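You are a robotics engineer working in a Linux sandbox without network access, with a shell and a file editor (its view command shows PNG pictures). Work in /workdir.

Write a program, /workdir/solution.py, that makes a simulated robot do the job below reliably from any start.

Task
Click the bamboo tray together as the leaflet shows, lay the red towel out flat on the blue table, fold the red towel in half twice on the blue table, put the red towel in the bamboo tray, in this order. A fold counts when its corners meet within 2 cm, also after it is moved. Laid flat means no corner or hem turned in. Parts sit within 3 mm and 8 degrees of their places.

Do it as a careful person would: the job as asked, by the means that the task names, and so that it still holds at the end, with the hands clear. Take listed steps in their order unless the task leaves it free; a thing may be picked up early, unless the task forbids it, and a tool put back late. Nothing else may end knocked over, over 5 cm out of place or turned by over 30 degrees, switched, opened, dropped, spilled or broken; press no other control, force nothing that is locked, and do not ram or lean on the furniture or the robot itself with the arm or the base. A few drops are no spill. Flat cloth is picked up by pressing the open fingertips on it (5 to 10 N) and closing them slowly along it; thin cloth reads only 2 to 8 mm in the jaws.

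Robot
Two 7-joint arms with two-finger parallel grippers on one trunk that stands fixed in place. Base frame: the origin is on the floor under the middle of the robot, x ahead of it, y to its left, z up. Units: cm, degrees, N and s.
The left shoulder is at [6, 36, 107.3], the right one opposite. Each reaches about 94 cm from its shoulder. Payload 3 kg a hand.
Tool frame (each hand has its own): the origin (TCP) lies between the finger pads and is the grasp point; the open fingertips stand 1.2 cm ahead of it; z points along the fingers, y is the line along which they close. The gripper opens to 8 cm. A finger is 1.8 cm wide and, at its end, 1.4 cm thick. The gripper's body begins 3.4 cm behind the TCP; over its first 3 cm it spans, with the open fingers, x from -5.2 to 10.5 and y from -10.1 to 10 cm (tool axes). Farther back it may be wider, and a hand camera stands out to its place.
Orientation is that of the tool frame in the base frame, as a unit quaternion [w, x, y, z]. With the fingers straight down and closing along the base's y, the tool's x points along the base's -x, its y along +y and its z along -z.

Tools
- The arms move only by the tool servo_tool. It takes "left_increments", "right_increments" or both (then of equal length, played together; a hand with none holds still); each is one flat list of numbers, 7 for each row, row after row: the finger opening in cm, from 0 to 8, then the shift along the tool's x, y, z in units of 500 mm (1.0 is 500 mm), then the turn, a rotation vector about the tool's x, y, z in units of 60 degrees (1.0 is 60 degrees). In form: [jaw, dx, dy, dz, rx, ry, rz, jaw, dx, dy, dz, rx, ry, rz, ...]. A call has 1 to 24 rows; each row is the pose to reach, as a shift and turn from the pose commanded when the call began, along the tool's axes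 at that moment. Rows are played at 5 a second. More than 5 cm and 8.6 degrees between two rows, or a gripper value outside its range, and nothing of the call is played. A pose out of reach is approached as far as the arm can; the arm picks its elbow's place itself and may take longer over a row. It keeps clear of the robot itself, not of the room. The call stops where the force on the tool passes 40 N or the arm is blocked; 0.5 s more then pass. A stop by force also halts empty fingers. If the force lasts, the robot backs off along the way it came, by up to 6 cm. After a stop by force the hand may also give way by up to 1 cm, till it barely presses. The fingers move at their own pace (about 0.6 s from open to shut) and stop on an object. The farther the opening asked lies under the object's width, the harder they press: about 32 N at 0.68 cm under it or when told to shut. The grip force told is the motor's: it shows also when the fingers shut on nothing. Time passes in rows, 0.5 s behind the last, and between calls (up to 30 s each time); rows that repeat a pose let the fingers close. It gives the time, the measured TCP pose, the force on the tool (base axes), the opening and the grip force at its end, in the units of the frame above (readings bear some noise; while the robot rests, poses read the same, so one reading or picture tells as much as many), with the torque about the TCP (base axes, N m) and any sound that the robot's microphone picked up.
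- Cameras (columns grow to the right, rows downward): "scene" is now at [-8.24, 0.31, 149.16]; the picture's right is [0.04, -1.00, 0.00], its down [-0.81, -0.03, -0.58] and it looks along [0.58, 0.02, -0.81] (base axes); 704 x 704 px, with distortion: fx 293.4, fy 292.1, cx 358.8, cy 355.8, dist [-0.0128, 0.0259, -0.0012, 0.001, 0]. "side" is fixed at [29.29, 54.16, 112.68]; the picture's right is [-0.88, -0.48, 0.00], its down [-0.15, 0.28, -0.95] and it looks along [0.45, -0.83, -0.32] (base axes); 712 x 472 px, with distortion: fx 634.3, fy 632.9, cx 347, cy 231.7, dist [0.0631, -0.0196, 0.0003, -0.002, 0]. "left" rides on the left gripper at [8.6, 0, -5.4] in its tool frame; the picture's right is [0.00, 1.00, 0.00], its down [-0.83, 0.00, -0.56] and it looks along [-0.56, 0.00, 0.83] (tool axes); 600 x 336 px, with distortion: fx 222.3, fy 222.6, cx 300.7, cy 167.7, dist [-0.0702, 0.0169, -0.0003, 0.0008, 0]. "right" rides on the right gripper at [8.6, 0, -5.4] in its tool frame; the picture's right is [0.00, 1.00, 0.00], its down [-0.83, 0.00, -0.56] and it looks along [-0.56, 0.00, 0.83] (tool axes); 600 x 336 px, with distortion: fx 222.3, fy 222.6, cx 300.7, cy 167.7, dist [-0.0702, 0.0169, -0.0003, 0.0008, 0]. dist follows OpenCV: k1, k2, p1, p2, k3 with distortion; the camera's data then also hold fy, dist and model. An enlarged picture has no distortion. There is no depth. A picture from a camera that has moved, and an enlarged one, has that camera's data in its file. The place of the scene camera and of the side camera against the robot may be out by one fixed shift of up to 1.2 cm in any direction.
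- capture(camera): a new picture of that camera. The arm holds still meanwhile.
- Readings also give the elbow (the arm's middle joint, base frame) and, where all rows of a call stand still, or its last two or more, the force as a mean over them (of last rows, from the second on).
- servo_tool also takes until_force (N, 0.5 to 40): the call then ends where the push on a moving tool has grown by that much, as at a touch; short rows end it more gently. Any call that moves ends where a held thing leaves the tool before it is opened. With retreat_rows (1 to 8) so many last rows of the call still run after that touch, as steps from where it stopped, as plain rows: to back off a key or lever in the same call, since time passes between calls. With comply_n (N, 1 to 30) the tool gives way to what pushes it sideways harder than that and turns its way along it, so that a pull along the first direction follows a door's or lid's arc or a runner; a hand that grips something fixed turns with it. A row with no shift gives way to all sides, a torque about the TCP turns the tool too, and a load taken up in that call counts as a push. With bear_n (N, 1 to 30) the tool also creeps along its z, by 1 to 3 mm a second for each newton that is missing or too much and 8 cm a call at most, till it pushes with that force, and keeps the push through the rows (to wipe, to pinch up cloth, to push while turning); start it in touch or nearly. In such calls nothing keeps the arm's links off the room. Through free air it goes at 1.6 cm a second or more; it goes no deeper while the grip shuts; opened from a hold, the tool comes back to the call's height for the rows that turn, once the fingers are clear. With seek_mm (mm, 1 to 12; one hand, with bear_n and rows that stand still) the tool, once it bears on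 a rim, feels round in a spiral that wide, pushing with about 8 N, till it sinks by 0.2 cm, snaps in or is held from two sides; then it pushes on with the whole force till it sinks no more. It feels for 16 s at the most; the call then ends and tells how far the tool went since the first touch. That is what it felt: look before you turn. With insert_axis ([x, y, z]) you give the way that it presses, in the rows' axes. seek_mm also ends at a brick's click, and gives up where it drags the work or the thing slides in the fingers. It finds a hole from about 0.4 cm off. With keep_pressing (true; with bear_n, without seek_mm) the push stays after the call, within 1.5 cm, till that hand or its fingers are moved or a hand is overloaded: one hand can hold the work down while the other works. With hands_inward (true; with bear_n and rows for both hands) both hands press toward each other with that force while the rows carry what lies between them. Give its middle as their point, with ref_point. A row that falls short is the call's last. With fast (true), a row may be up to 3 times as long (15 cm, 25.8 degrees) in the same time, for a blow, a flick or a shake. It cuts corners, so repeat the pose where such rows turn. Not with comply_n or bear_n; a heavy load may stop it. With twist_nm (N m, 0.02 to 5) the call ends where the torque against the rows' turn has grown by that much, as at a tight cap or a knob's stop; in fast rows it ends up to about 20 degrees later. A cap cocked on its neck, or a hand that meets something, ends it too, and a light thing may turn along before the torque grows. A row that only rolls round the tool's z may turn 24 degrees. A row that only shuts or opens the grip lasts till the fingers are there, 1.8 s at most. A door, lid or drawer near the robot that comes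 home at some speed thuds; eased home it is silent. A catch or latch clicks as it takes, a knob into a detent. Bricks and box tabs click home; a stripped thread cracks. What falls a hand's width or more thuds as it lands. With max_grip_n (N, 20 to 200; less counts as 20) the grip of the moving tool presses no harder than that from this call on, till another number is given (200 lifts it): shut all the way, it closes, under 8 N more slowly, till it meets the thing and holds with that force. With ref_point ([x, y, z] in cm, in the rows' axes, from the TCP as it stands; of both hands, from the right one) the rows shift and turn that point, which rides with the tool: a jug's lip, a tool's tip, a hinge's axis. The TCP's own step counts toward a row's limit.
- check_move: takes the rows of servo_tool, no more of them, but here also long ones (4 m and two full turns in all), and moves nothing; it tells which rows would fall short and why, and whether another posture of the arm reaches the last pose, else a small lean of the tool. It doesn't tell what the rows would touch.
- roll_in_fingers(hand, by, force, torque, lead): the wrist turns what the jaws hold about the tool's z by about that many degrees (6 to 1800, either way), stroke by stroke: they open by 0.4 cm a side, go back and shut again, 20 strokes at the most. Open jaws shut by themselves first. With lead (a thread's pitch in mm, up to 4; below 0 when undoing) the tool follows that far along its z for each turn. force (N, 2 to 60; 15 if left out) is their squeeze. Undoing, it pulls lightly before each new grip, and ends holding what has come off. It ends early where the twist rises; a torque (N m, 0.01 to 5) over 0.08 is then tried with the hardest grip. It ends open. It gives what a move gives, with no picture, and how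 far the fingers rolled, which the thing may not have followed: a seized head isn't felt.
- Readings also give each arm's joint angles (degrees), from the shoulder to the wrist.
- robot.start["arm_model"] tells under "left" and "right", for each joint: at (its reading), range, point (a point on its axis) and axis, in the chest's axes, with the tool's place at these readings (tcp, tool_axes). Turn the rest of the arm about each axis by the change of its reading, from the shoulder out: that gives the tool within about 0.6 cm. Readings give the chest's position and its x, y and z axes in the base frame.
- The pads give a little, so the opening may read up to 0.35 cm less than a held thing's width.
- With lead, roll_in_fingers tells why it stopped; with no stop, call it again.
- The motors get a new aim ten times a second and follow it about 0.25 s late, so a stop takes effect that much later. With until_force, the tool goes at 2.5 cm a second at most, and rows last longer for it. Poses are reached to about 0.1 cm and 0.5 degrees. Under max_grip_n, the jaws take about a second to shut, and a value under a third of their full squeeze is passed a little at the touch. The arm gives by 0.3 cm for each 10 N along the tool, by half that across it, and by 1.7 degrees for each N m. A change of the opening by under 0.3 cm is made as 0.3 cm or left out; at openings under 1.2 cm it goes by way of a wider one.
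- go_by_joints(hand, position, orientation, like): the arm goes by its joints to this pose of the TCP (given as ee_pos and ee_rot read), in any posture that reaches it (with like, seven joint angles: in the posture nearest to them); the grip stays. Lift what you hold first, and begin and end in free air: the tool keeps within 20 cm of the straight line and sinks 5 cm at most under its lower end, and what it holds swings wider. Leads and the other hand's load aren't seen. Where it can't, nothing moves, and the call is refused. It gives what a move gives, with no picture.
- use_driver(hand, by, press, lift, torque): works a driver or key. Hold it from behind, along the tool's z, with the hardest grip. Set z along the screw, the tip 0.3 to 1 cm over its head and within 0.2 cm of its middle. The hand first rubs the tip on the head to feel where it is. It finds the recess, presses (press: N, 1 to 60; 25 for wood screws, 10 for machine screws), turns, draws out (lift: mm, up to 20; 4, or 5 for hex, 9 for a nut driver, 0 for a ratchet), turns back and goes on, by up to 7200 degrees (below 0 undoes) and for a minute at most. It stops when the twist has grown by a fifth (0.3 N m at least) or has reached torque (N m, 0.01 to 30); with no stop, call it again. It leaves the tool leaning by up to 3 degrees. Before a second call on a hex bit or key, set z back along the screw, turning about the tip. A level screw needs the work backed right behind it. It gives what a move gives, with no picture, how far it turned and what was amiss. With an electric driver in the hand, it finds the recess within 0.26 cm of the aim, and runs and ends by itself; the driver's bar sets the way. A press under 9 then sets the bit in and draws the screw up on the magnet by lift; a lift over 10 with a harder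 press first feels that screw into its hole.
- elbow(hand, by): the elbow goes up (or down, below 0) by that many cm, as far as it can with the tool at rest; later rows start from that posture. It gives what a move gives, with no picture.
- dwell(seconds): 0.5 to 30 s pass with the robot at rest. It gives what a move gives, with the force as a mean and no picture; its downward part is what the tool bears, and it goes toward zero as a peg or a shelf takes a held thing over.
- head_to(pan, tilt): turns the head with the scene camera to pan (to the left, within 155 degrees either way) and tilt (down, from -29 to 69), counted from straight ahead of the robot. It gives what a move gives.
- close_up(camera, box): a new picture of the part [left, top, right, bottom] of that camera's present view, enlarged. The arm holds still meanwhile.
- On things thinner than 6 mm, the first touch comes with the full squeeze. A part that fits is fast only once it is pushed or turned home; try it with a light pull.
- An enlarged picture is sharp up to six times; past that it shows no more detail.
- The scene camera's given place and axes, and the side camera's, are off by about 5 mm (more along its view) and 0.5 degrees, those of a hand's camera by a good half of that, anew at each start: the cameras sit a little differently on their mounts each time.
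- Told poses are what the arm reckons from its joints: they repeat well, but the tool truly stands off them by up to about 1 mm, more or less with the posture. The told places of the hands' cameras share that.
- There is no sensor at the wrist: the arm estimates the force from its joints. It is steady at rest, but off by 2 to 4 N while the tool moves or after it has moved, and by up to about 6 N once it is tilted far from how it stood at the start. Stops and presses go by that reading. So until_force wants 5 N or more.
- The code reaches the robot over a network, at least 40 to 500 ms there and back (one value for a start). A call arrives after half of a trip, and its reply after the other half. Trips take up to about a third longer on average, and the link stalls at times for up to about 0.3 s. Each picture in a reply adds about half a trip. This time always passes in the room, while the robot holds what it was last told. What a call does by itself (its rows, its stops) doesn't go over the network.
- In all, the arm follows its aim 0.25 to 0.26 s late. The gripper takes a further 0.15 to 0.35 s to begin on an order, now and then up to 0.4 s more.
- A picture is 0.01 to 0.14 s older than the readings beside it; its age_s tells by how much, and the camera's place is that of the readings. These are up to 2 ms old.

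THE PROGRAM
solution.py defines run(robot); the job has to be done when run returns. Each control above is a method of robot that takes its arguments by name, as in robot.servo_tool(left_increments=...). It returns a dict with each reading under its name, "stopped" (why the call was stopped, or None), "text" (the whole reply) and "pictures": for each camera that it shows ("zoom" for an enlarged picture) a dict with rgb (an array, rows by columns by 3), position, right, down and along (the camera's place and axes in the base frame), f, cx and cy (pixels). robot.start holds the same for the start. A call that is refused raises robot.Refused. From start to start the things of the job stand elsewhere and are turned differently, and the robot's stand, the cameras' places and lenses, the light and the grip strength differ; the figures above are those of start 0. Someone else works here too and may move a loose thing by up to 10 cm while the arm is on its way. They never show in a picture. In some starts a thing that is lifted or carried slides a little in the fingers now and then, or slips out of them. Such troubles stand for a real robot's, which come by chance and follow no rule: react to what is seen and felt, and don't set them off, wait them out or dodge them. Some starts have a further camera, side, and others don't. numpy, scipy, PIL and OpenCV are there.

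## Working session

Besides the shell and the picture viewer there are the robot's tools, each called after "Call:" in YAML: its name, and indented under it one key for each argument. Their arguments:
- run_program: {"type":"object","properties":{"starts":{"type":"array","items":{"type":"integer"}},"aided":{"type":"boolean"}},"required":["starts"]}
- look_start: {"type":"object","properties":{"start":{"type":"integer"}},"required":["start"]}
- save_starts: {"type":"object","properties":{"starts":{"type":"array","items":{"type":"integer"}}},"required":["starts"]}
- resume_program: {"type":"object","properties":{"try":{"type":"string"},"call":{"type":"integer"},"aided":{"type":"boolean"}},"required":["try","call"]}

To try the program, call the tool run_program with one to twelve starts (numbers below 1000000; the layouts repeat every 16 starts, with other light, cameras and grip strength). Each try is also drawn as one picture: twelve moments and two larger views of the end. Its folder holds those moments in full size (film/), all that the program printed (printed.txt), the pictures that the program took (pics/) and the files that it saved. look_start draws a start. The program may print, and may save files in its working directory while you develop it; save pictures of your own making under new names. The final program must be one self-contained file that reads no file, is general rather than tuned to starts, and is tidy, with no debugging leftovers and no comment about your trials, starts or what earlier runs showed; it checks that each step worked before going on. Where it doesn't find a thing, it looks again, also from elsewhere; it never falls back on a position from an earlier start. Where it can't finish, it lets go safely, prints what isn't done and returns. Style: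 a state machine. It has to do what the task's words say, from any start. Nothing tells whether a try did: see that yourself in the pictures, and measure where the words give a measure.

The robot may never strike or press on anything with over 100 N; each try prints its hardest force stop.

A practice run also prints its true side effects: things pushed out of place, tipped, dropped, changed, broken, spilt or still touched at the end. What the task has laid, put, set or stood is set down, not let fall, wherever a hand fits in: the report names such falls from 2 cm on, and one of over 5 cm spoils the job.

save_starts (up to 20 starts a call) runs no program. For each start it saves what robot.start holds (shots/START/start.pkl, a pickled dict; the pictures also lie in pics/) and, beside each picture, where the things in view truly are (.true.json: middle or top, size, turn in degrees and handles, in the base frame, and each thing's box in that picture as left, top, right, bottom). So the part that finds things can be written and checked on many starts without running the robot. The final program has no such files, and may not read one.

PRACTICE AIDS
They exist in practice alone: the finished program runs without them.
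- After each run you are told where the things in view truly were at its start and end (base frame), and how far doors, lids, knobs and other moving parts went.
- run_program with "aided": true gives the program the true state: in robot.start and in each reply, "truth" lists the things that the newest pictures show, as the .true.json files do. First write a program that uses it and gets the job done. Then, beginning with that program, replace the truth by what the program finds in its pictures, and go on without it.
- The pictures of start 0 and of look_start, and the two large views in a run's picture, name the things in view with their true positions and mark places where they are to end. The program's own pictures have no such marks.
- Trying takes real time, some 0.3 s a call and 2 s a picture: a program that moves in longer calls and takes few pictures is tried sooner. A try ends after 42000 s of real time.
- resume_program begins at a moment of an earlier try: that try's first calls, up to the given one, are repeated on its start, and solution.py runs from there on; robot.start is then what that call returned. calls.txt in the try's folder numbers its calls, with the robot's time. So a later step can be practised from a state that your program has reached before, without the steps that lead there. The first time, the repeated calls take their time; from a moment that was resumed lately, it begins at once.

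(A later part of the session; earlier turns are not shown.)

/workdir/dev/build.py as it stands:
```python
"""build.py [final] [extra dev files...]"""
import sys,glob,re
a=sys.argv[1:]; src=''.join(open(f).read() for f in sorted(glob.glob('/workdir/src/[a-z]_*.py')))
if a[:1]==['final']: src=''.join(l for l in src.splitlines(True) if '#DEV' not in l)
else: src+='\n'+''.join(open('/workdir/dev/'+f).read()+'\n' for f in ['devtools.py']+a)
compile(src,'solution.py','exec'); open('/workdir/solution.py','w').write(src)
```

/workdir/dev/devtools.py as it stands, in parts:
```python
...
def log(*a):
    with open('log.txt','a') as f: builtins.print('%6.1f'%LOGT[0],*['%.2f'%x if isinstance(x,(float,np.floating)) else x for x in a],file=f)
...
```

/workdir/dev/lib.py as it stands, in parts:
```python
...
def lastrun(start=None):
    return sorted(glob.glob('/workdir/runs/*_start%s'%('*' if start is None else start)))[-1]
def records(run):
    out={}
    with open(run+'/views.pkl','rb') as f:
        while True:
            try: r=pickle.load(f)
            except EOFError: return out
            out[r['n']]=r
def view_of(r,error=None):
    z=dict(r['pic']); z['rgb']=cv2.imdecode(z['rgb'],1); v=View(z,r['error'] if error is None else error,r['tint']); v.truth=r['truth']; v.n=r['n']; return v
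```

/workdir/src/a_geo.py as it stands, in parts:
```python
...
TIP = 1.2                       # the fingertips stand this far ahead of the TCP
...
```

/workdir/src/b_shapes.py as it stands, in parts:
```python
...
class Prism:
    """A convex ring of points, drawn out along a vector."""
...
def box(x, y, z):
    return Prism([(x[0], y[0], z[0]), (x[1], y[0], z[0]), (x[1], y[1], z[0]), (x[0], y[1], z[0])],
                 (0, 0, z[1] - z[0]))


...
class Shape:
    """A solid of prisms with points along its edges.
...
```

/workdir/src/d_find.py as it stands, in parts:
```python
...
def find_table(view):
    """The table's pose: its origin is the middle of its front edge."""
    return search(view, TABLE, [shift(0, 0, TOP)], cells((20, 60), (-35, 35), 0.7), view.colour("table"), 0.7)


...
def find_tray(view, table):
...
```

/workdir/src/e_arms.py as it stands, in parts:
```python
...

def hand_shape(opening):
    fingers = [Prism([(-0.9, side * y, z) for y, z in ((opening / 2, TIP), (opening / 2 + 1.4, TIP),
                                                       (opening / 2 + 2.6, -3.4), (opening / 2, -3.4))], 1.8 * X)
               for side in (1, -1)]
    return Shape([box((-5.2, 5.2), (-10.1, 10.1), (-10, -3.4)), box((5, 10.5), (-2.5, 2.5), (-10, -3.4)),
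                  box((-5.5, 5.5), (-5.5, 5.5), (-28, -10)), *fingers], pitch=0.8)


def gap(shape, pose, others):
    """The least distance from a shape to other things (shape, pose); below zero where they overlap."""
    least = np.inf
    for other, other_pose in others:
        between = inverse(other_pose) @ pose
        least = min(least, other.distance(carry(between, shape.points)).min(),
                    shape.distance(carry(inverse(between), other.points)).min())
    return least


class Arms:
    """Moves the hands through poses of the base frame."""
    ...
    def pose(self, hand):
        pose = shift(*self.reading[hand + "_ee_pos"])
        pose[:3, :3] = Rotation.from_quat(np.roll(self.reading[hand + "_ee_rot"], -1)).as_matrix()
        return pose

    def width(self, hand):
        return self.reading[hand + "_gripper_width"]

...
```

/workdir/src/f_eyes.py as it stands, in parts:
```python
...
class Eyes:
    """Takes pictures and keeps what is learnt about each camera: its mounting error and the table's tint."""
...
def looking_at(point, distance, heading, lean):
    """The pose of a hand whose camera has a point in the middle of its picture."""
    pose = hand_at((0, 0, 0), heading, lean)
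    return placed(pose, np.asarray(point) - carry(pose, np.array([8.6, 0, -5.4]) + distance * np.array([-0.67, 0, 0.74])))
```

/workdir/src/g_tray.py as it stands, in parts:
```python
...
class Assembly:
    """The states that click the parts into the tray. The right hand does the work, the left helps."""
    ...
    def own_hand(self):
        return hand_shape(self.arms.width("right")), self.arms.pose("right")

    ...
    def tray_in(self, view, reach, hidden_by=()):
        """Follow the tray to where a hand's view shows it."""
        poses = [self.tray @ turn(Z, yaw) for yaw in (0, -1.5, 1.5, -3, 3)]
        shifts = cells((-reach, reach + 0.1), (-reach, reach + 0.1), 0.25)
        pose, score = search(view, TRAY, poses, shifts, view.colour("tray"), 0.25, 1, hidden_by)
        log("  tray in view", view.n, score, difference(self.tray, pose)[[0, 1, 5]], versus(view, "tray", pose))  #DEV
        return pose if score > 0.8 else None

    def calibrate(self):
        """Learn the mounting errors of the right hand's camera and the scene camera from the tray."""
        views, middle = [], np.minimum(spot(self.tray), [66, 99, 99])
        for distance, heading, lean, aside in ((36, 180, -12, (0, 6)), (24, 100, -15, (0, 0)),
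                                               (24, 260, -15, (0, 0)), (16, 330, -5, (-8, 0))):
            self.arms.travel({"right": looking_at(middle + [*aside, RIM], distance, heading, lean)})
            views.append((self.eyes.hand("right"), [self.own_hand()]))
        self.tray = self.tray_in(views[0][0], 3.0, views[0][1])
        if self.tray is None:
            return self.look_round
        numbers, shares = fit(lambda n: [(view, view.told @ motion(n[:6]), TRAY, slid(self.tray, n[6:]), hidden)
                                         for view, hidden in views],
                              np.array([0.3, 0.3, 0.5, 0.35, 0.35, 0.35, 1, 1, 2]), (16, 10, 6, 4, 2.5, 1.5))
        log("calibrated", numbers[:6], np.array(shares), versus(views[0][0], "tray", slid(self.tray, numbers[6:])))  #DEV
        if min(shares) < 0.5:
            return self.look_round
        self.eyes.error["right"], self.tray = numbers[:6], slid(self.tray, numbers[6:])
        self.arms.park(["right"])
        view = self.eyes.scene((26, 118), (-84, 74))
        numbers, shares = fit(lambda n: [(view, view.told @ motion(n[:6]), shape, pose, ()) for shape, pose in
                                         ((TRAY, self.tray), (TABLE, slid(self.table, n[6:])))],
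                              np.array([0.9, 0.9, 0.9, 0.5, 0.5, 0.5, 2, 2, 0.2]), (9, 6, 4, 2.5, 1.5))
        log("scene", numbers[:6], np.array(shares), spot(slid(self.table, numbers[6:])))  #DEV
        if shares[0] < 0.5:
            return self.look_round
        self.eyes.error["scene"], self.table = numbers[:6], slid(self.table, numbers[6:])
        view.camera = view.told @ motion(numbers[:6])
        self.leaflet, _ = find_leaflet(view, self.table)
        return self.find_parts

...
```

View /workdir/dev/m.png

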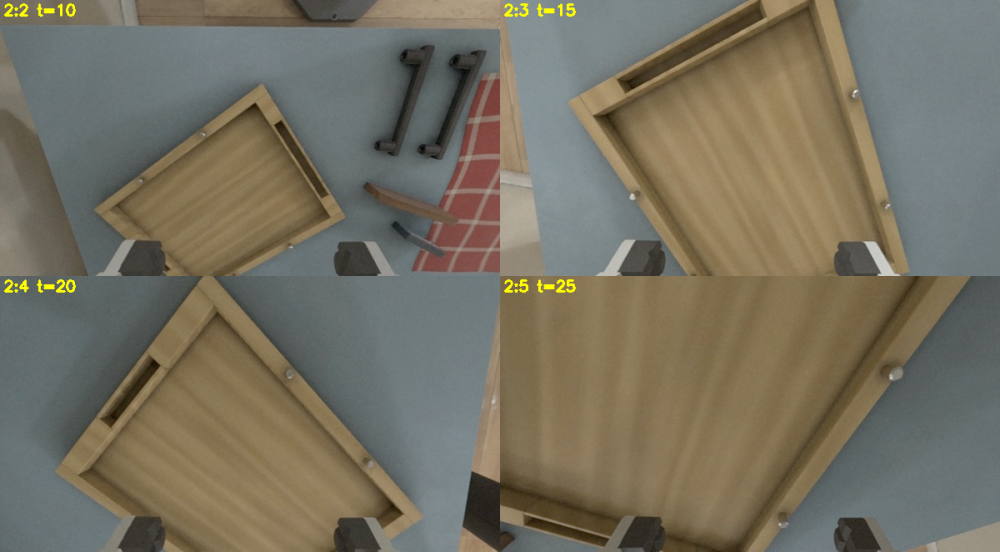

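```bash
cd /workdir; python3 - <<'E'
s=open('src/f_eyes.py').read()
s=s.replace("np.array([-0.67, 0, 0.74])","np.array([-0.37, 0, 0.93])")
open('src/f_eyes.py','w').write(s)
s=open('src/e_arms.py').read()
i=s.index("def hand_shape"); j=s.index("def gap(")
s=s[:i]+'''def fingers(opening):
    inner = opening / 2
    return [Prism([(-1.05, side * y, z) for y, z in ((inner, TIP), (inner + 1.4, TIP), (inner + 2.6, -3.4), (inner, -3.4))],
                  2.1 * X) for side in (1, -1)]


def hand_shape(opening):
    return Shape([box((-5.2, 5.2), (-10.1, 10.1), (-10, -3.4)), box((5, 10.5), (-2.5, 2.5), (-10, -3.4)),
                  box((-5.5, 5.5), (-5.5, 5.5), (-28, -10)), *fingers(opening)], pitch=0.8)


'''+s[j:]
open('src/e_arms.py','w').write(s)
s=open('src/g_tray.py').read()
s=s.replace('return hand_shape(self.arms.width("right")), self.arms.pose("right")','return Shape(fingers(self.arms.width("right")), pitch=2), self.arms.pose("right")')
s=s.replace('''((36, 180, -12, (0, 6)), (24, 100, -15, (0, 0)),
                                               (24, 260, -15, (0, 0)), (16, 330, -5, (-8, 0)))''','''((40, 180, -10, (0, 4)), (28, 100, -15, (0, 0)),
                                               (28, 260, 10, (0, 0)), (20, 320, 0, (-8, 0)))''')
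open('src/g_tray.py','w').write(s)
E
cat > dev/x1.py <<'E'
def run(robot):
    arms=Arms(robot); eyes=Eyes(robot,arms); job=Assembly(arms,eyes); state=job.look_round; seen={}
    try:
        while state:
            log('==',state.__name__); k=(state.__name__,len(job.seated)); seen[k]=seen.get(k,0)+1
            if seen[k]>2: break
            state=state()
    except Exception as e: log(traceback.format_exc()[-700:])
E
python3 dev/build.py x1.py; cd dev; python3 -c "
from lib import *
exec(open('devtools.py').read()); log=print
R=records(lastrun(2)); v=view_of(R[1]); tb,_=find_table(v); j=Assembly(None,None); j.tray,_=find_tray(v,tb)
for n in (2,3,4,5): j.tray_in(view_of(R[n]),3,[(Shape(fingers(8),pitch=2),R[n]['pose']['right'])])
"
```

```text
Traceback (most recent call last):
  File "<string>", line 5, in <module>
    for n in (2,3,4,5): j.tray_in(view_of(R[n]),3,[(Shape(fingers(8),pitch=2),R[n]['pose']['right'])])
                        ~~~~~~~~~^^^^^^^^^^^^^^^^^^^^^^^^^^^^^^^^^^^^^^^^^^^^^^^^^^^^^^^^^^^^^^^^^^^^^
  File "/workdir/src/g_tray.py", line 69, in tray_in
    log("  tray in view", view.n, score, difference(self.tray, pose)[[0, 1, 5]], versus(view, "tray", pose))  #DEV
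    ^^^
NameError: name 'log' is not defined
```

Call:
run_program:
  starts: [2]
  aided: true

```text
start 2: the program ran to its end; ended at 279 s after 144 calls; force stops 3, the hardest at 42 N; side effects: none; picture: runs/016_start2/film.png
truly, at the start (base frame, cm): bamboo tray middle [66.9, -37.5, 75.7], turned 35.0 degrees; back board middle [64.8, -7.1, 76.6], turned -109.0 degrees; name block middle [71.9, -3.6, 76.2], turned -118.0 degrees; black side rail middle [50.4, -4.5, 74.8], turned 86.0 degrees; black side rail middle [49.9, -11.4, 74.8], turned 86.0 degrees; red towel middle [63.8, 24.8, 74.1], its own corners [[45.8, -0.7, 74.1], [81.2, -0.6, 74.1], [81.4, 49.2, 74.1], [45.9, 49.3, 74.1]], 100% lying open; blue table top [76.5, 0.0, 74.0], turned -90.0 degrees; bamboo tray top [66.9, -37.5, 74.6], turned 35.0 degrees; leaflet middle [100.6, -0.8, 87.3], turned -90.0 degrees
truly, at the end (base frame, cm): bamboo tray middle [66.9, -37.7, 75.7], turned 35.0 degrees; back board middle [58.4, -24.9, 78.1], turned -145.0 degrees; name block middle [75.8, -50.2, 77.6], turned -145.0 degrees; black side rail middle [76.6, -31.0, 78.2], turned 35.0 degrees; black side rail middle [56.5, -43.5, 78.1], turned 34.0 degrees; red towel middle [63.8, 24.6, 74.1], its own corners [[45.8, -0.9, 74.1], [81.3, -0.7, 74.1], [81.4, 49.2, 74.1], [45.8, 49.1, 74.1]], 100% lying open; blue table top [76.5, 0.0, 74.0], turned -90.0 degrees; bamboo tray top [66.9, -37.7, 74.6], turned 35.0 degrees
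```

```bash
cd /workdir; cat $(ls -d runs/* | tail -1)/log.txt | cut -c1-420
```

```text
   0.0 == look_round
   2.6 table 1.31 [40.93 -2.   74.  ] tray 1.64
   2.6 == calibrate
  25.2   tray in view 2 1.65 [ 1.58  0.11 -0.66] err [0.13 0.23 0.03] yaw -0.1 tilt 0/0.0
  25.2 calibrated [ 0.14  0.32 -0.14 -0.05 -0.19  0.06] [0.94 0.94 0.89 0.96] err [0.03 0.02 0.03] yaw -0.2 tilt 0/0.0
  29.7 scene [-1.41  0.1  -0.46  0.    0.12  0.63] [0.9  0.85] [40.66  0.01 74.  ]
  29.7 == find_parts
  33.1   seen 7 board 1.61 [65.1  -6.97 74.  ] False err [ 0.22 -0.24  0.  ] yaw -0.0 tilt 0/0.0
  33.1   seen 7 rail 1.37 [50.41 -6.1  75.01] True err [-0.13  0.1   0.15] yaw -0.2 tilt 94/94.0
  33.1   seen 7 rail 1.32 [ 49.85 -12.99  75.01] True err [-0.07  0.1   0.15] yaw -0.4 tilt 94/94.0
  33.1   seen 7 block 1.37 [72.19 -3.58 74.  ] False err [ 0.15 -0.24 -0.1 ] yaw -1.3 tilt 1/0.0
  33.1 == draw_tray_near
  33.1 == pick
  33.1   grasp [0.19 1.72] [64.71 -8.1  78.7 ] [0. 0. 0.] 45.57
  45.2   close 8 1.46 [-0.09  0.13  0.    0.    0.   -0.25] err [ 0.13 -0.11  0.  ] yaw -0.3 tilt 0/0.0
  45.2   grasp [0.19 1.83] [64.55 -8.14 78.7 ] [0. 0. 0.] 45.30
  52.8   gripped 1.13 37.20 [-0.7 -1.4 -1.5]
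  54.7 == insert
  58.9   held 9 err [0.13 0.01 0.03] yaw -0.1 tilt 0/0.2
  58.9   tray in view 9 1.56 [ 0.07 -0.34  0.1 ] err [ 0.1  -0.32  0.03] yaw -0.1 tilt 0/0.0
  61.6   over [ 0.05  0.01 -0.03 -0.07 -0.14 -0.03] [ 0.6  1.4 -2.3]
  63.0   held 10 err [0.09 0.03 0.04] yaw -0.1 tilt 0/0.2
  65.4      ! {'until_force': 6} stopped in row 4 (right hand): the force on the tool changed by as much as was asked; the commanded pose now lies on the row's line, as far along as the tool got ["stopped in row 4 (right hand): the force on the tool changed by as much as was asked; the commanded pose now lies on the row's line, as far along as the tool got"] [('right', array([2.18, 0.16]))] [('right', [57.28, -25.33,
  65.4   eased 1.68 [-0.5  0.2 -0.7] ["stopped in row 4 (right hand): the force on the tool changed by as much as was asked; the commanded pose now lies on the row's line, as far along as the tool got"]
  67.6   pressed 1.67 [-6.6 -1.4 18.6] []
  69.9      ! {} stopped in row 6 (right hand): the force on the tool passed its limit at 41 N (the readings are from after the stop); the commanded pose is now the measured one ['stops so far: 1, the hardest at 41 N', 'stopped in row 6 (right hand): the force on the tool passed its limit at 41 N (the readings are from after the stop); the commanded pose is now the measured one'] [('right', array([0.81, 0.25]))] [('r
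  69.9   pressed 1.66 [ 0.5 -0.6  0.3] ['stops so far: 1, the hardest at 41 N', 'stopped in row 6 (right hand): the force on the tool passed its limit at 41 N (the readings are from after the stop); the commanded pose is now the measured one']
  71.5      ! {} None ['stops so far: 1, the hardest at 41 N'] [] [('right', [57.45, -25.35, 81.05], [-17, 26, 26, 131, -25, 27, -6])]
  72.9      ! {} None ['stops so far: 1, the hardest at 41 N'] [] [('right', [57.46, -25.34, 89.03], [-23, 15, 34, 132, -14, 35, -14])]
  74.3   seated 11 err [ 0.2   0.11 -0.8 ] yaw -0.1 tilt 8/0.0 err [ 0.1  -0.32  0.03] yaw -0.1 tilt 0/0.0
  74.3 == find_parts
  77.8      ! {'fast': True} None ['stops so far: 1, the hardest at 41 N'] [] [('left', [35.04, 50.0, 107.97], [-10, -44, -14, 155, -10, 68, -16]), ('right', [35.1, -50.01, 108.11], [-40, -43, 13, 155, 9, 68, -34])]
  77.8   seen 12 rail 1.36 [50.41 -6.1  75.01] True err [-0.13  0.1   0.15] yaw -0.2 tilt 94/94.0
  77.8   seen 12 rail 1.33 [ 49.85 -12.99  75.01] True err [-0.07  0.1   0.15] yaw -0.4 tilt 94/94.0
  77.8   seen 12 block 1.62 [72.28 -3.58 74.  ] False err [ 0.2  -0.32 -0.1 ] yaw -1.0 tilt 1/0.0
  77.8 == draw_tray_near
  77.8 == pick
  77.8   grasp [0.22 2.68] [72.28 -3.58 77.86] [ 8.75 -4.85  0.  ] 34.95
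  88.6      ! {'fast': True} None ['stops so far: 1, the hardest at 41 N'] [] [('right', [68.49, -1.48, 86.82], [3, 44, 29, 94, -22, 40, -21])]
  90.0   close 13 0.93 [-0.03  0.24  0.    0.    0.    0.92] err [ 0.17 -0.09 -0.1 ] yaw -0.1 tilt 1/0.0
  90.0   grasp [0.2 4.4] [72.06 -3.49 77.7 ] [0. 0. 0.] 35.72
  93.0      ! {} None ['stops so far: 1, the hardest at 41 N'] [] [('right', [72.07, -3.46, 82.73], [8, 54, 24, 77, -24, 54, -24])]
  96.0      ! {'until_force': 10} None ['stops so far: 1, the hardest at 41 N'] [] [('right', [72.05, -3.49, 77.61], [10, 59, 23, 75, -25, 51, -23])]
  97.5      ! {} None ['stops so far: 1, the hardest at 41 N'] [] [('right', [72.06, -3.53, 77.72], [10, 59, 23, 75, -25, 51, -23])]
  97.5   gripped 1.21 36.50 [ 1.5 -0.4 -0.8]
  99.3      ! {} None ['stops so far: 1, the hardest at 41 N'] [] [('right', [70.74, -2.73, 86.6], [7, 49, 27, 80, -24, 56, -22])]
  99.3 == insert
 102.6      ! {'fast': True} None ['stops so far: 1, the hardest at 41 N'] [] [('right', [73.88, -47.08, 83.0], [-24, 43, 17, 94, -17, 46, -34])]
 104.1   held 14 err [ 0.12 -0.    0.  ] yaw -0.1 tilt 1/0.1
 104.1   tray in view 14 1.45 [-0.02  0.23 -0.15] err [ 0.07 -0.09  0.03] yaw -0.3 tilt 0/0.0
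 106.9      ! {} None ['stops so far: 1, the hardest at 41 N'] [] [('right', [75.72, -49.99, 80.73], [-24, 50, 16, 86, -17, 47, -37])]
 106.9   over [-0.04  0.04  0.07  0.11  0.03 -0.18] [ 0.8  0.2 -1.8]
 108.3   held 15 err [ 0.17  0.03 -0.07] yaw -0.1 tilt 1/0.1
 110.8      ! {'until_force': 6} stopped in row 4 (right hand): the force on the tool changed by as much as was asked; the commanded pose now lies on the row's line, as far along as the tool got ['stops so far: 1, the hardest at 41 N', "stopped in row 4 (right hand): the force on the tool changed by as much as was asked; the commanded pose now lies on the row's line, as far along as the tool got"] [('right', array([2
 110.8   eased 1.69 [ 0.4 -0.6  1.8] ['stops so far: 1, the hardest at 41 N', "stopped in row 4 (right hand): the force on the tool changed by as much as was asked; the commanded pose now lies on the row's line, as far along as the tool got"]
 113.0      ! {} None ['stops so far: 1, the hardest at 41 N'] [] [('right', [75.8, -49.99, 80.05], [-24, 50, 16, 85, -17, 47, -37])]
 113.0   pressed 1.65 [-1.8  1.2 13.1] ['stops so far: 1, the hardest at 41 N']
 115.1      ! {} None ['stops so far: 1, the hardest at 41 N'] [] [('right', [76.15, -49.74, 79.43], [-23, 52, 15, 84, -17, 46, -37])]
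 115.1   pressed 1.03 [ 5.7  5.1 13.3] ['stops so far: 1, the hardest at 41 N']
 117.3      ! {} None ['stops so far: 1, the hardest at 41 N'] [] [('right', [76.1, -49.78, 78.92], [-23, 52, 15, 84, -17, 46, -37])]
 117.3   pressed 0.52 [ 3.4  4.9 18.2] ['stops so far: 1, the hardest at 41 N']
 119.3      ! {} None ['stops so far: 1, the hardest at 41 N'] [] [('right', [76.15, -49.79, 78.84], [-23, 52, 15, 84, -17, 46, -37])]
 120.7      ! {} None ['stops so far: 1, the hardest at 41 N'] [('right', array([1.29, 0.52]))] [('right', [75.67, -50.0, 85.66], [-25, 44, 17, 87, -15, 51, -38])]
 122.2   seated 16 err [ 0.12 -0.01 -0.8 ] yaw -0.3 tilt 13/0.0 err [ 0.04 -0.31  0.03] yaw -0.3 tilt 0/0.0
 122.2 == find_parts
 125.8      ! {'fast': True} None ['stops so far: 1, the hardest at 41 N'] [] [('left', [34.97, 50.0, 108.02], [-10, -44, -14, 155, -10, 68, -16]), ('right', [34.94, -49.81, 107.85], [-38, -43, 11, 156, 8, 67, -33])]
 125.8   seen 17 rail 1.36 [50.4  -6.1  75.01] True err [-0.12  0.1   0.14] yaw -0.2 tilt 94/94.0
 125.8   seen 17 rail 1.33 [ 49.84 -13.    75.01] True err [-0.06  0.1   0.14] yaw -0.4 tilt 94/94.0
 125.8 == draw_tray_near
 125.8 == pick
 125.8   grasp [0.02 2.19] [50.62 -3.12 75.35] [ 0. -0.  0.] -40.62
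 132.1      ! {'fast': True} None ['stops so far: 1, the hardest at 41 N'] [] [('right', [50.44, -7.79, 84.22], [-12, 26, 42, 130, -33, 34, 60])]
 133.6   close 18 1.19 [ 0.01 -0.01 -0.12  0.   -0.24  0.02] err [-0.11  0.09  0.02] yaw -0.5 tilt 94/94.0
 133.6   grasp [0.02 2.18] [50.61 -3.24 75.35] [ 0. -0.  0.] -40.77
 136.5      ! {} None ['stops so far: 1, the hardest at 41 N'] [] [('right', [50.65, -3.21, 80.35], [-2, 34, 36, 124, -38, 33, 66])]
 139.5      ! {'until_force': 10} None ['stops so far: 1, the hardest at 41 N'] [] [('right', [50.66, -3.23, 75.42], [2, 41, 31, 121, -44, 29, 70])]
 141.0      ! {} None ['stops so far: 1, the hardest at 41 N'] [] [('right', [50.64, -3.24, 75.43], [2, 41, 31, 121, -44, 30, 70])]
 141.0   gripped 1.13 37.00 [-1.2 -1.4 -0.4]
 142.8      ! {} None ['stops so far: 1, the hardest at 41 N'] [] [('right', [50.51, -4.73, 84.28], [-8, 28, 41, 127, -32, 35, 62])]
 142.8 == stand_up
 145.5      ! {'fast': True} None ['stops so far: 1, the hardest at 41 N'] [] [('right', [55.62, -6.01, 91.05], [-29, 37, 64, 118, -44, 53, -45])]
 146.9   held 19 err [-0.07  0.17 -0.16] yaw 8.0 tilt 91/94.2
 150.7      ! {'fast': True} None ['stops so far: 1, the hardest at 41 N'] [] [('left', [51.07, 23.63, 98.38], [7, -7, 8, 140, 2, 46, 14])]
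 153.2      ! {'fast': True} None ['stops so far: 1, the hardest at 41 N'] [] [('left', [51.24, 11.85, 90.52], [-2, 22, 9, 142, 110, 81, 14])]
 155.1      ! {'fast': True} None ['stops so far: 1, the hardest at 41 N'] [] [('left', [52.96, 4.89, 90.49], [8, 25, 9, 136, 118, 77, -76])]
 156.6      ! {} None ['stops so far: 1, the hardest at 41 N'] [] [('left', [54.22, 0.17, 90.47], [11, 28, 11, 131, 123, 74, -75])]
 159.0      ! {} None ['stops so far: 1, the hardest at 41 N'] [] [('left', [54.23, 0.18, 90.45], [11, 28, 11, 131, 123, 74, -75])]
 159.0   left holds 1.40 [-4.   5.  -0.2] [0.2 0.9 0. ]
 161.2      ! {} None ['stops so far: 1, the hardest at 41 N'] [] [('right', [55.62, -6.02, 91.08], [-29, 37, 64, 118, -44, 53, -45])]
 162.3      ! {} None ['stops so far: 1, the hardest at 41 N'] [] [('right', [55.93, -5.94, 94.76], [-32, 34, 68, 117, -40, 56, -48])]
 164.6      ! {'fast': True} None ['stops so far: 1, the hardest at 41 N'] [] [('left', [54.29, 0.12, 90.51], [2, 29, 20, 130, 120, 70, 14])]
 168.3      ! {} None ['stops so far: 1, the hardest at 41 N'] [] [('right', [55.92, -5.98, 90.72], [-28, 38, 64, 117, -44, 53, -45])]
 169.8      ! {} None ['stops so far: 1, the hardest at 41 N'] [] [('right', [55.92, -5.93, 90.81], [-28, 38, 64, 117, -44, 53, -45])]
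 169.8   right holds 1.40 [-3.4  4.8  0.8] [ 0.3  1.9 -1.7]
 171.4      ! {} None ['stops so far: 1, the hardest at 41 N'] [] [('left', [54.31, 0.12, 90.51], [2, 29, 20, 130, 120, 70, 14])]
 174.2      ! {'fast': True} None ['stops so far: 1, the hardest at 41 N'] [] [('left', [51.22, 23.78, 98.37], [4, -7, 11, 140, 2, 46, 13])]
 174.2 == insert
 177.0      ! {'fast': True} None ['stops so far: 1, the hardest at 41 N'] [] [('right', [73.53, -32.75, 83.0], [-39, 56, 51, 94, -52, 56, -94])]
 178.5   held 21 err [-0.09 -0.04 -0.06] yaw -0.5 tilt 0/0.0
 178.5   tray in view 21 1.61 [-0.06  0.32 -0.5 ] err [-0.02  0.01  0.03] yaw -0.8 tilt 0/0.0
 181.2      ! {} None ['stops so far: 1, the hardest at 41 N'] [] [('right', [76.44, -30.98, 80.91], [-33, 62, 50, 85, -53, 59, -94])]
 181.2   over [ 0.02 -0.06  0.01  0.03 -0.01 -0.24] [ 1.1  0.1 -0.3]
 182.7   held 22 err [-0.11 -0.01 -0.07] yaw -0.5 tilt 0/0.0
 185.1      ! {'until_force': 6} stopped in row 5 (right hand): the force on the tool changed by as much as was asked; the commanded pose now lies on the row's line, as far along as the tool got ['stops so far: 1, the hardest at 41 N', "stopped in row 5 (right hand): the force on the tool changed by as much as was asked; the commanded pose now lies on the row's line, as far along as the tool got"] [('right', array([1
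 185.1   eased 0.67 [-0.6  0.   1.9] ['stops so far: 1, the hardest at 41 N', "stopped in row 5 (right hand): the force on the tool changed by as much as was asked; the commanded pose now lies on the row's line, as far along as the tool got"]
 188.8      ! {'bear_n': 12, 'seek_mm': 4, 'insert_axis': [-0.009991157205676993, -0.006017901656923589, 0.9999319785052077]} stopped in row 3 (right hand): it sank and bears again, or is held from two sides; the commanded pose is now the measured one ['the right tool went since the first touch: [-0.1, 0.06, -0.95]', 'stops so far: 1, the hardest at 41 N', 'stopped in row 3 (right hand): it sank and bears again, or i
 188.8   sought [-0.11 -0.    0.27  0.21  1.07 -0.39] [1.4 0.  0.7] ['the right tool went since the first touch: [-0.1, 0.06, -0.95]', 'stops so far: 1, the hardest at 41 N', 'stopped in row 3 (right hand): it sank and bears again, or is held from two sides; the commanded pose is now the measured one']
 190.9      ! {} None ['heard: snap', 'stops so far: 1, the hardest at 41 N'] [] [('right', [76.34, -30.86, 79.31], [-32, 63, 48, 85, -54, 56, -93])]
 190.9   pressed -0.41 [-6.2  0.  12.6] ['heard: snap', 'stops so far: 1, the hardest at 41 N']
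 193.1      ! {} None ['stops so far: 1, the hardest at 41 N'] [] [('right', [76.37, -30.86, 79.3], [-32, 63, 48, 85, -54, 56, -93])]
 193.1   pressed -0.42 [-11.3  -1.3  26.8] ['stops so far: 1, the hardest at 41 N']
 194.8      ! {} stopped in row 4 (right hand): the force on the tool passed its limit at 42 N (the readings are from after the stop); the commanded pose is now the measured one ['stops so far: 2, the hardest at 42 N', 'stopped in row 4 (right hand): the force on the tool passed its limit at 42 N (the readings are from after the stop); the commanded pose is now the measured one'] [('right', array([0.8, 0.3]))] [('rig
 194.8   pressed -0.42 [-3.   0.6  2.8] ['stops so far: 2, the hardest at 42 N', 'stopped in row 4 (right hand): the force on the tool passed its limit at 42 N (the readings are from after the stop); the commanded pose is now the measured one']
 196.8      ! {} None ['stops so far: 2, the hardest at 42 N'] [] [('right', [76.44, -30.89, 79.3], [-32, 62, 48, 85, -54, 56, -93])]
 198.1      ! {} None ['stops so far: 2, the hardest at 42 N'] [] [('right', [76.51, -30.89, 87.2], [-34, 55, 52, 87, -49, 61, -95])]
 199.7   seated 23 err [-0.04 -0.12  0.25] yaw -0.8 tilt 0/0.0 err [0.17 0.11 0.03] yaw -0.8 tilt 0/0.0
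 199.7 == find_parts
 204.1      ! {'fast': True} None ['stops so far: 2, the hardest at 42 N'] [] [('left', [35.01, 49.96, 107.99], [-13, -43, -11, 155, -8, 67, -18]), ('right', [35.02, -50.14, 108.1], [-148, 63, 134, 152, -40, 84, 11])]
 204.1   seen 24 rail 1.33 [ 49.85 -12.99  75.01] True err [-0.07  0.1   0.15] yaw -0.4 tilt 94/94.0
 204.1 == draw_tray_near
 204.1 == pick
 204.1   grasp [0.02 3.36] [ 50.08 -10.    75.35] [ 0. -0.  0.] -34.89
 209.0      ! {'fast': True} None ['stops so far: 2, the hardest at 42 N'] [] [('right', [49.79, -14.56, 84.21], [-98, -24, 129, 138, 37, 32, 5])]
 210.4   close 25 1.20 [ 0.   -0.01 -0.11 -0.   -0.2   0.01] err [-0.08  0.09  0.04] yaw -0.6 tilt 94/94.0
 210.4   grasp [0.02 3.29] [ 50.08 -10.11  75.35] [ 0. -0.  0.] -34.99
 213.4      ! {} None ['stops so far: 2, the hardest at 42 N'] [] [('right', [50.04, -10.1, 80.34], [-103, -32, 138, 132, 44, 31, 4])]
 216.4      ! {'until_force': 10} None ['stops so far: 2, the hardest at 42 N'] [] [('right', [50.07, -10.12, 75.38], [-109, -39, 145, 129, 51, 27, 0])]
 218.0      ! {} None ['stops so far: 2, the hardest at 42 N'] [] [('right', [50.07, -10.12, 75.41], [-108, -39, 145, 129, 50, 28, 0])]
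 218.0   gripped 1.13 37.10 [-0.7  0.5 -0.6]
 219.7      ! {} None ['stops so far: 2, the hardest at 42 N'] [] [('right', [49.93, -11.69, 84.3], [-98, -26, 131, 135, 37, 33, 8])]
 219.7 == stand_up
 222.5      ! {'fast': True} None ['stops so far: 2, the hardest at 42 N'] [] [('right', [55.67, -5.95, 90.95], [-112, -22, 142, 120, 20, 44, -87])]
 224.0   held 26 err [-0.14  0.19 -0.13] yaw 11.0 tilt 91/94.1
 227.4      ! {'fast': True} None ['stops so far: 2, the hardest at 42 N'] [] [('left', [51.27, 23.85, 98.37], [4, -7, 11, 140, 2, 46, 14])]
 229.8      ! {'fast': True} None ['stops so far: 2, the hardest at 42 N'] [] [('left', [51.29, 11.89, 90.3], [-5, 23, 12, 142, 109, 80, 13])]
 231.8      ! {'fast': True} None ['stops so far: 2, the hardest at 42 N'] [] [('left', [53.06, 5.02, 90.38], [4, 26, 12, 136, 117, 77, -76])]
 233.4      ! {} None ['stops so far: 2, the hardest at 42 N'] [] [('left', [54.27, 0.21, 90.36], [8, 28, 14, 130, 122, 72, -75])]
 235.1      ! {} None ['stops so far: 2, the hardest at 42 N'] [] [('left', [54.27, 0.2, 90.36], [8, 28, 14, 130, 122, 72, -75])]
 235.1   left holds 1.40 [-3.3  4.3 -0.7] [ 0.6 -0.9 -1.1]
 237.1      ! {} None ['stops so far: 2, the hardest at 42 N'] [] [('right', [55.7, -5.96, 90.99], [-112, -22, 142, 120, 20, 44, -87])]
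 238.2      ! {} None ['stops so far: 2, the hardest at 42 N'] [] [('right', [56.02, -5.91, 94.72], [-110, -19, 139, 118, 17, 48, -85])]
 240.4      ! {'fast': True} None ['stops so far: 2, the hardest at 42 N'] [] [('left', [54.35, 0.24, 90.43], [-1, 30, 23, 130, 120, 69, 13])]
 244.2      ! {} None ['stops so far: 2, the hardest at 42 N'] [] [('right', [55.93, -5.88, 90.71], [-111, -24, 141, 119, 21, 44, -88])]
 245.8      ! {} None ['stops so far: 2, the hardest at 42 N'] [] [('right', [55.93, -5.87, 90.71], [-111, -24, 141, 119, 21, 44, -88])]
 245.8   right holds 1.40 [-3.9  4.3 -0.8] [ 1.4 -1.   2.5]
 247.3      ! {} None ['stops so far: 2, the hardest at 42 N'] [] [('left', [54.33, 0.21, 90.43], [-1, 30, 23, 130, 120, 69, 13])]
 250.1      ! {'fast': True} None ['stops so far: 2, the hardest at 42 N'] [] [('left', [51.29, 23.86, 98.26], [1, -7, 14, 140, 2, 46, 13])]
 250.1 == insert
 252.8      ! {'fast': True} None ['stops so far: 2, the hardest at 42 N'] [] [('right', [59.97, -42.25, 82.98], [-139, -33, 134, 126, 40, 36, -158])]
 254.2   held 28 err [-0.18  0.03 -0.04] yaw 0.1 tilt 1/0.2
 254.2   tray in view 28 1.59 [ 0.55 -0.12 -0.22] err [0.73 0.   0.03] yaw -1.0 tilt 0/0.0
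 257.0      ! {} None ['stops so far: 2, the hardest at 42 N'] [] [('right', [56.75, -43.69, 80.87], [-140, -33, 135, 131, 46, 33, -164])]
 257.0   over [ 0.02  0.03  0.    0.28 -0.19 -0.22] [-1.1  0.3  0.4]
 258.4   held 29 err [-0.13  0.06 -0.04] yaw 0.2 tilt 1/0.3
 260.8      ! {'until_force': 6} stopped in row 4 (right hand): the force on the tool changed by as much as was asked; the commanded pose now lies on the row's line, as far along as the tool got ['stops so far: 2, the hardest at 42 N', "stopped in row 4 (right hand): the force on the tool changed by as much as was asked; the commanded pose now lies on the row's line, as far along as the tool got"] [('right', array([1
 260.8   eased 0.72 [-1.   1.1  0.1] ['stops so far: 2, the hardest at 42 N', "stopped in row 4 (right hand): the force on the tool changed by as much as was asked; the commanded pose now lies on the row's line, as far along as the tool got"]
 269.6      ! {'bear_n': 12, 'seek_mm': 4, 'insert_axis': [0.0018688428481245041, 0.003537595455550453, 0.9999919963903721]} stopped in row 3 (right hand): it sank and bears again, or is held from two sides; the commanded pose is now the measured one ['the right tool went since the first touch: [-0.42, 0.36, -1.13]', 'stops so far: 2, the hardest at 42 N', 'stopped in row 3 (right hand): it sank and bears again, or i
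 269.6   sought [-0.49  0.16  0.43  0.13  0.02 -0.22] [-0.7  0.   2.7] ['the right tool went since the first touch: [-0.42, 0.36, -1.13]', 'stops so far: 2, the hardest at 42 N', 'stopped in row 3 (right hand): it sank and bears again, or is held from two sides; the commanded pose is now the measured one']
 271.7      ! {} None ['stops so far: 2, the hardest at 42 N'] [] [('right', [56.39, -43.35, 79.23], [-138, -36, 135, 131, 51, 33, -168])]
 271.7   pressed -0.44 [-8.1 -0.1 23.6] ['stops so far: 2, the hardest at 42 N']
 273.8      ! {} stopped in row 6 (right hand): the force on the tool passed its limit at 40 N (the readings are from after the stop); the commanded pose is now the measured one ['stops so far: 3, the hardest at 42 N', 'stopped in row 6 (right hand): the force on the tool passed its limit at 40 N (the readings are from after the stop); the commanded pose is now the measured one'] [] [('right', [56.49, -43.35, 79.22],
 273.8   pressed -0.45 [-1.3  0.5  2.1] ['stops so far: 3, the hardest at 42 N', 'stopped in row 6 (right hand): the force on the tool passed its limit at 40 N (the readings are from after the stop); the commanded pose is now the measured one']
 275.3      ! {} None ['stops so far: 3, the hardest at 42 N'] [] [('right', [56.46, -43.36, 79.11], [-138, -36, 135, 131, 52, 32, -168])]
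 276.7      ! {} None ['stops so far: 3, the hardest at 42 N'] [] [('right', [56.45, -43.39, 87.06], [-126, -27, 120, 134, 39, 38, -160])]
 278.2   seated 30 err [0.28 0.16 0.35] yaw 0.0 tilt 0/0.0 err [0.73 0.   0.03] yaw -1.0 tilt 0/0.0
```

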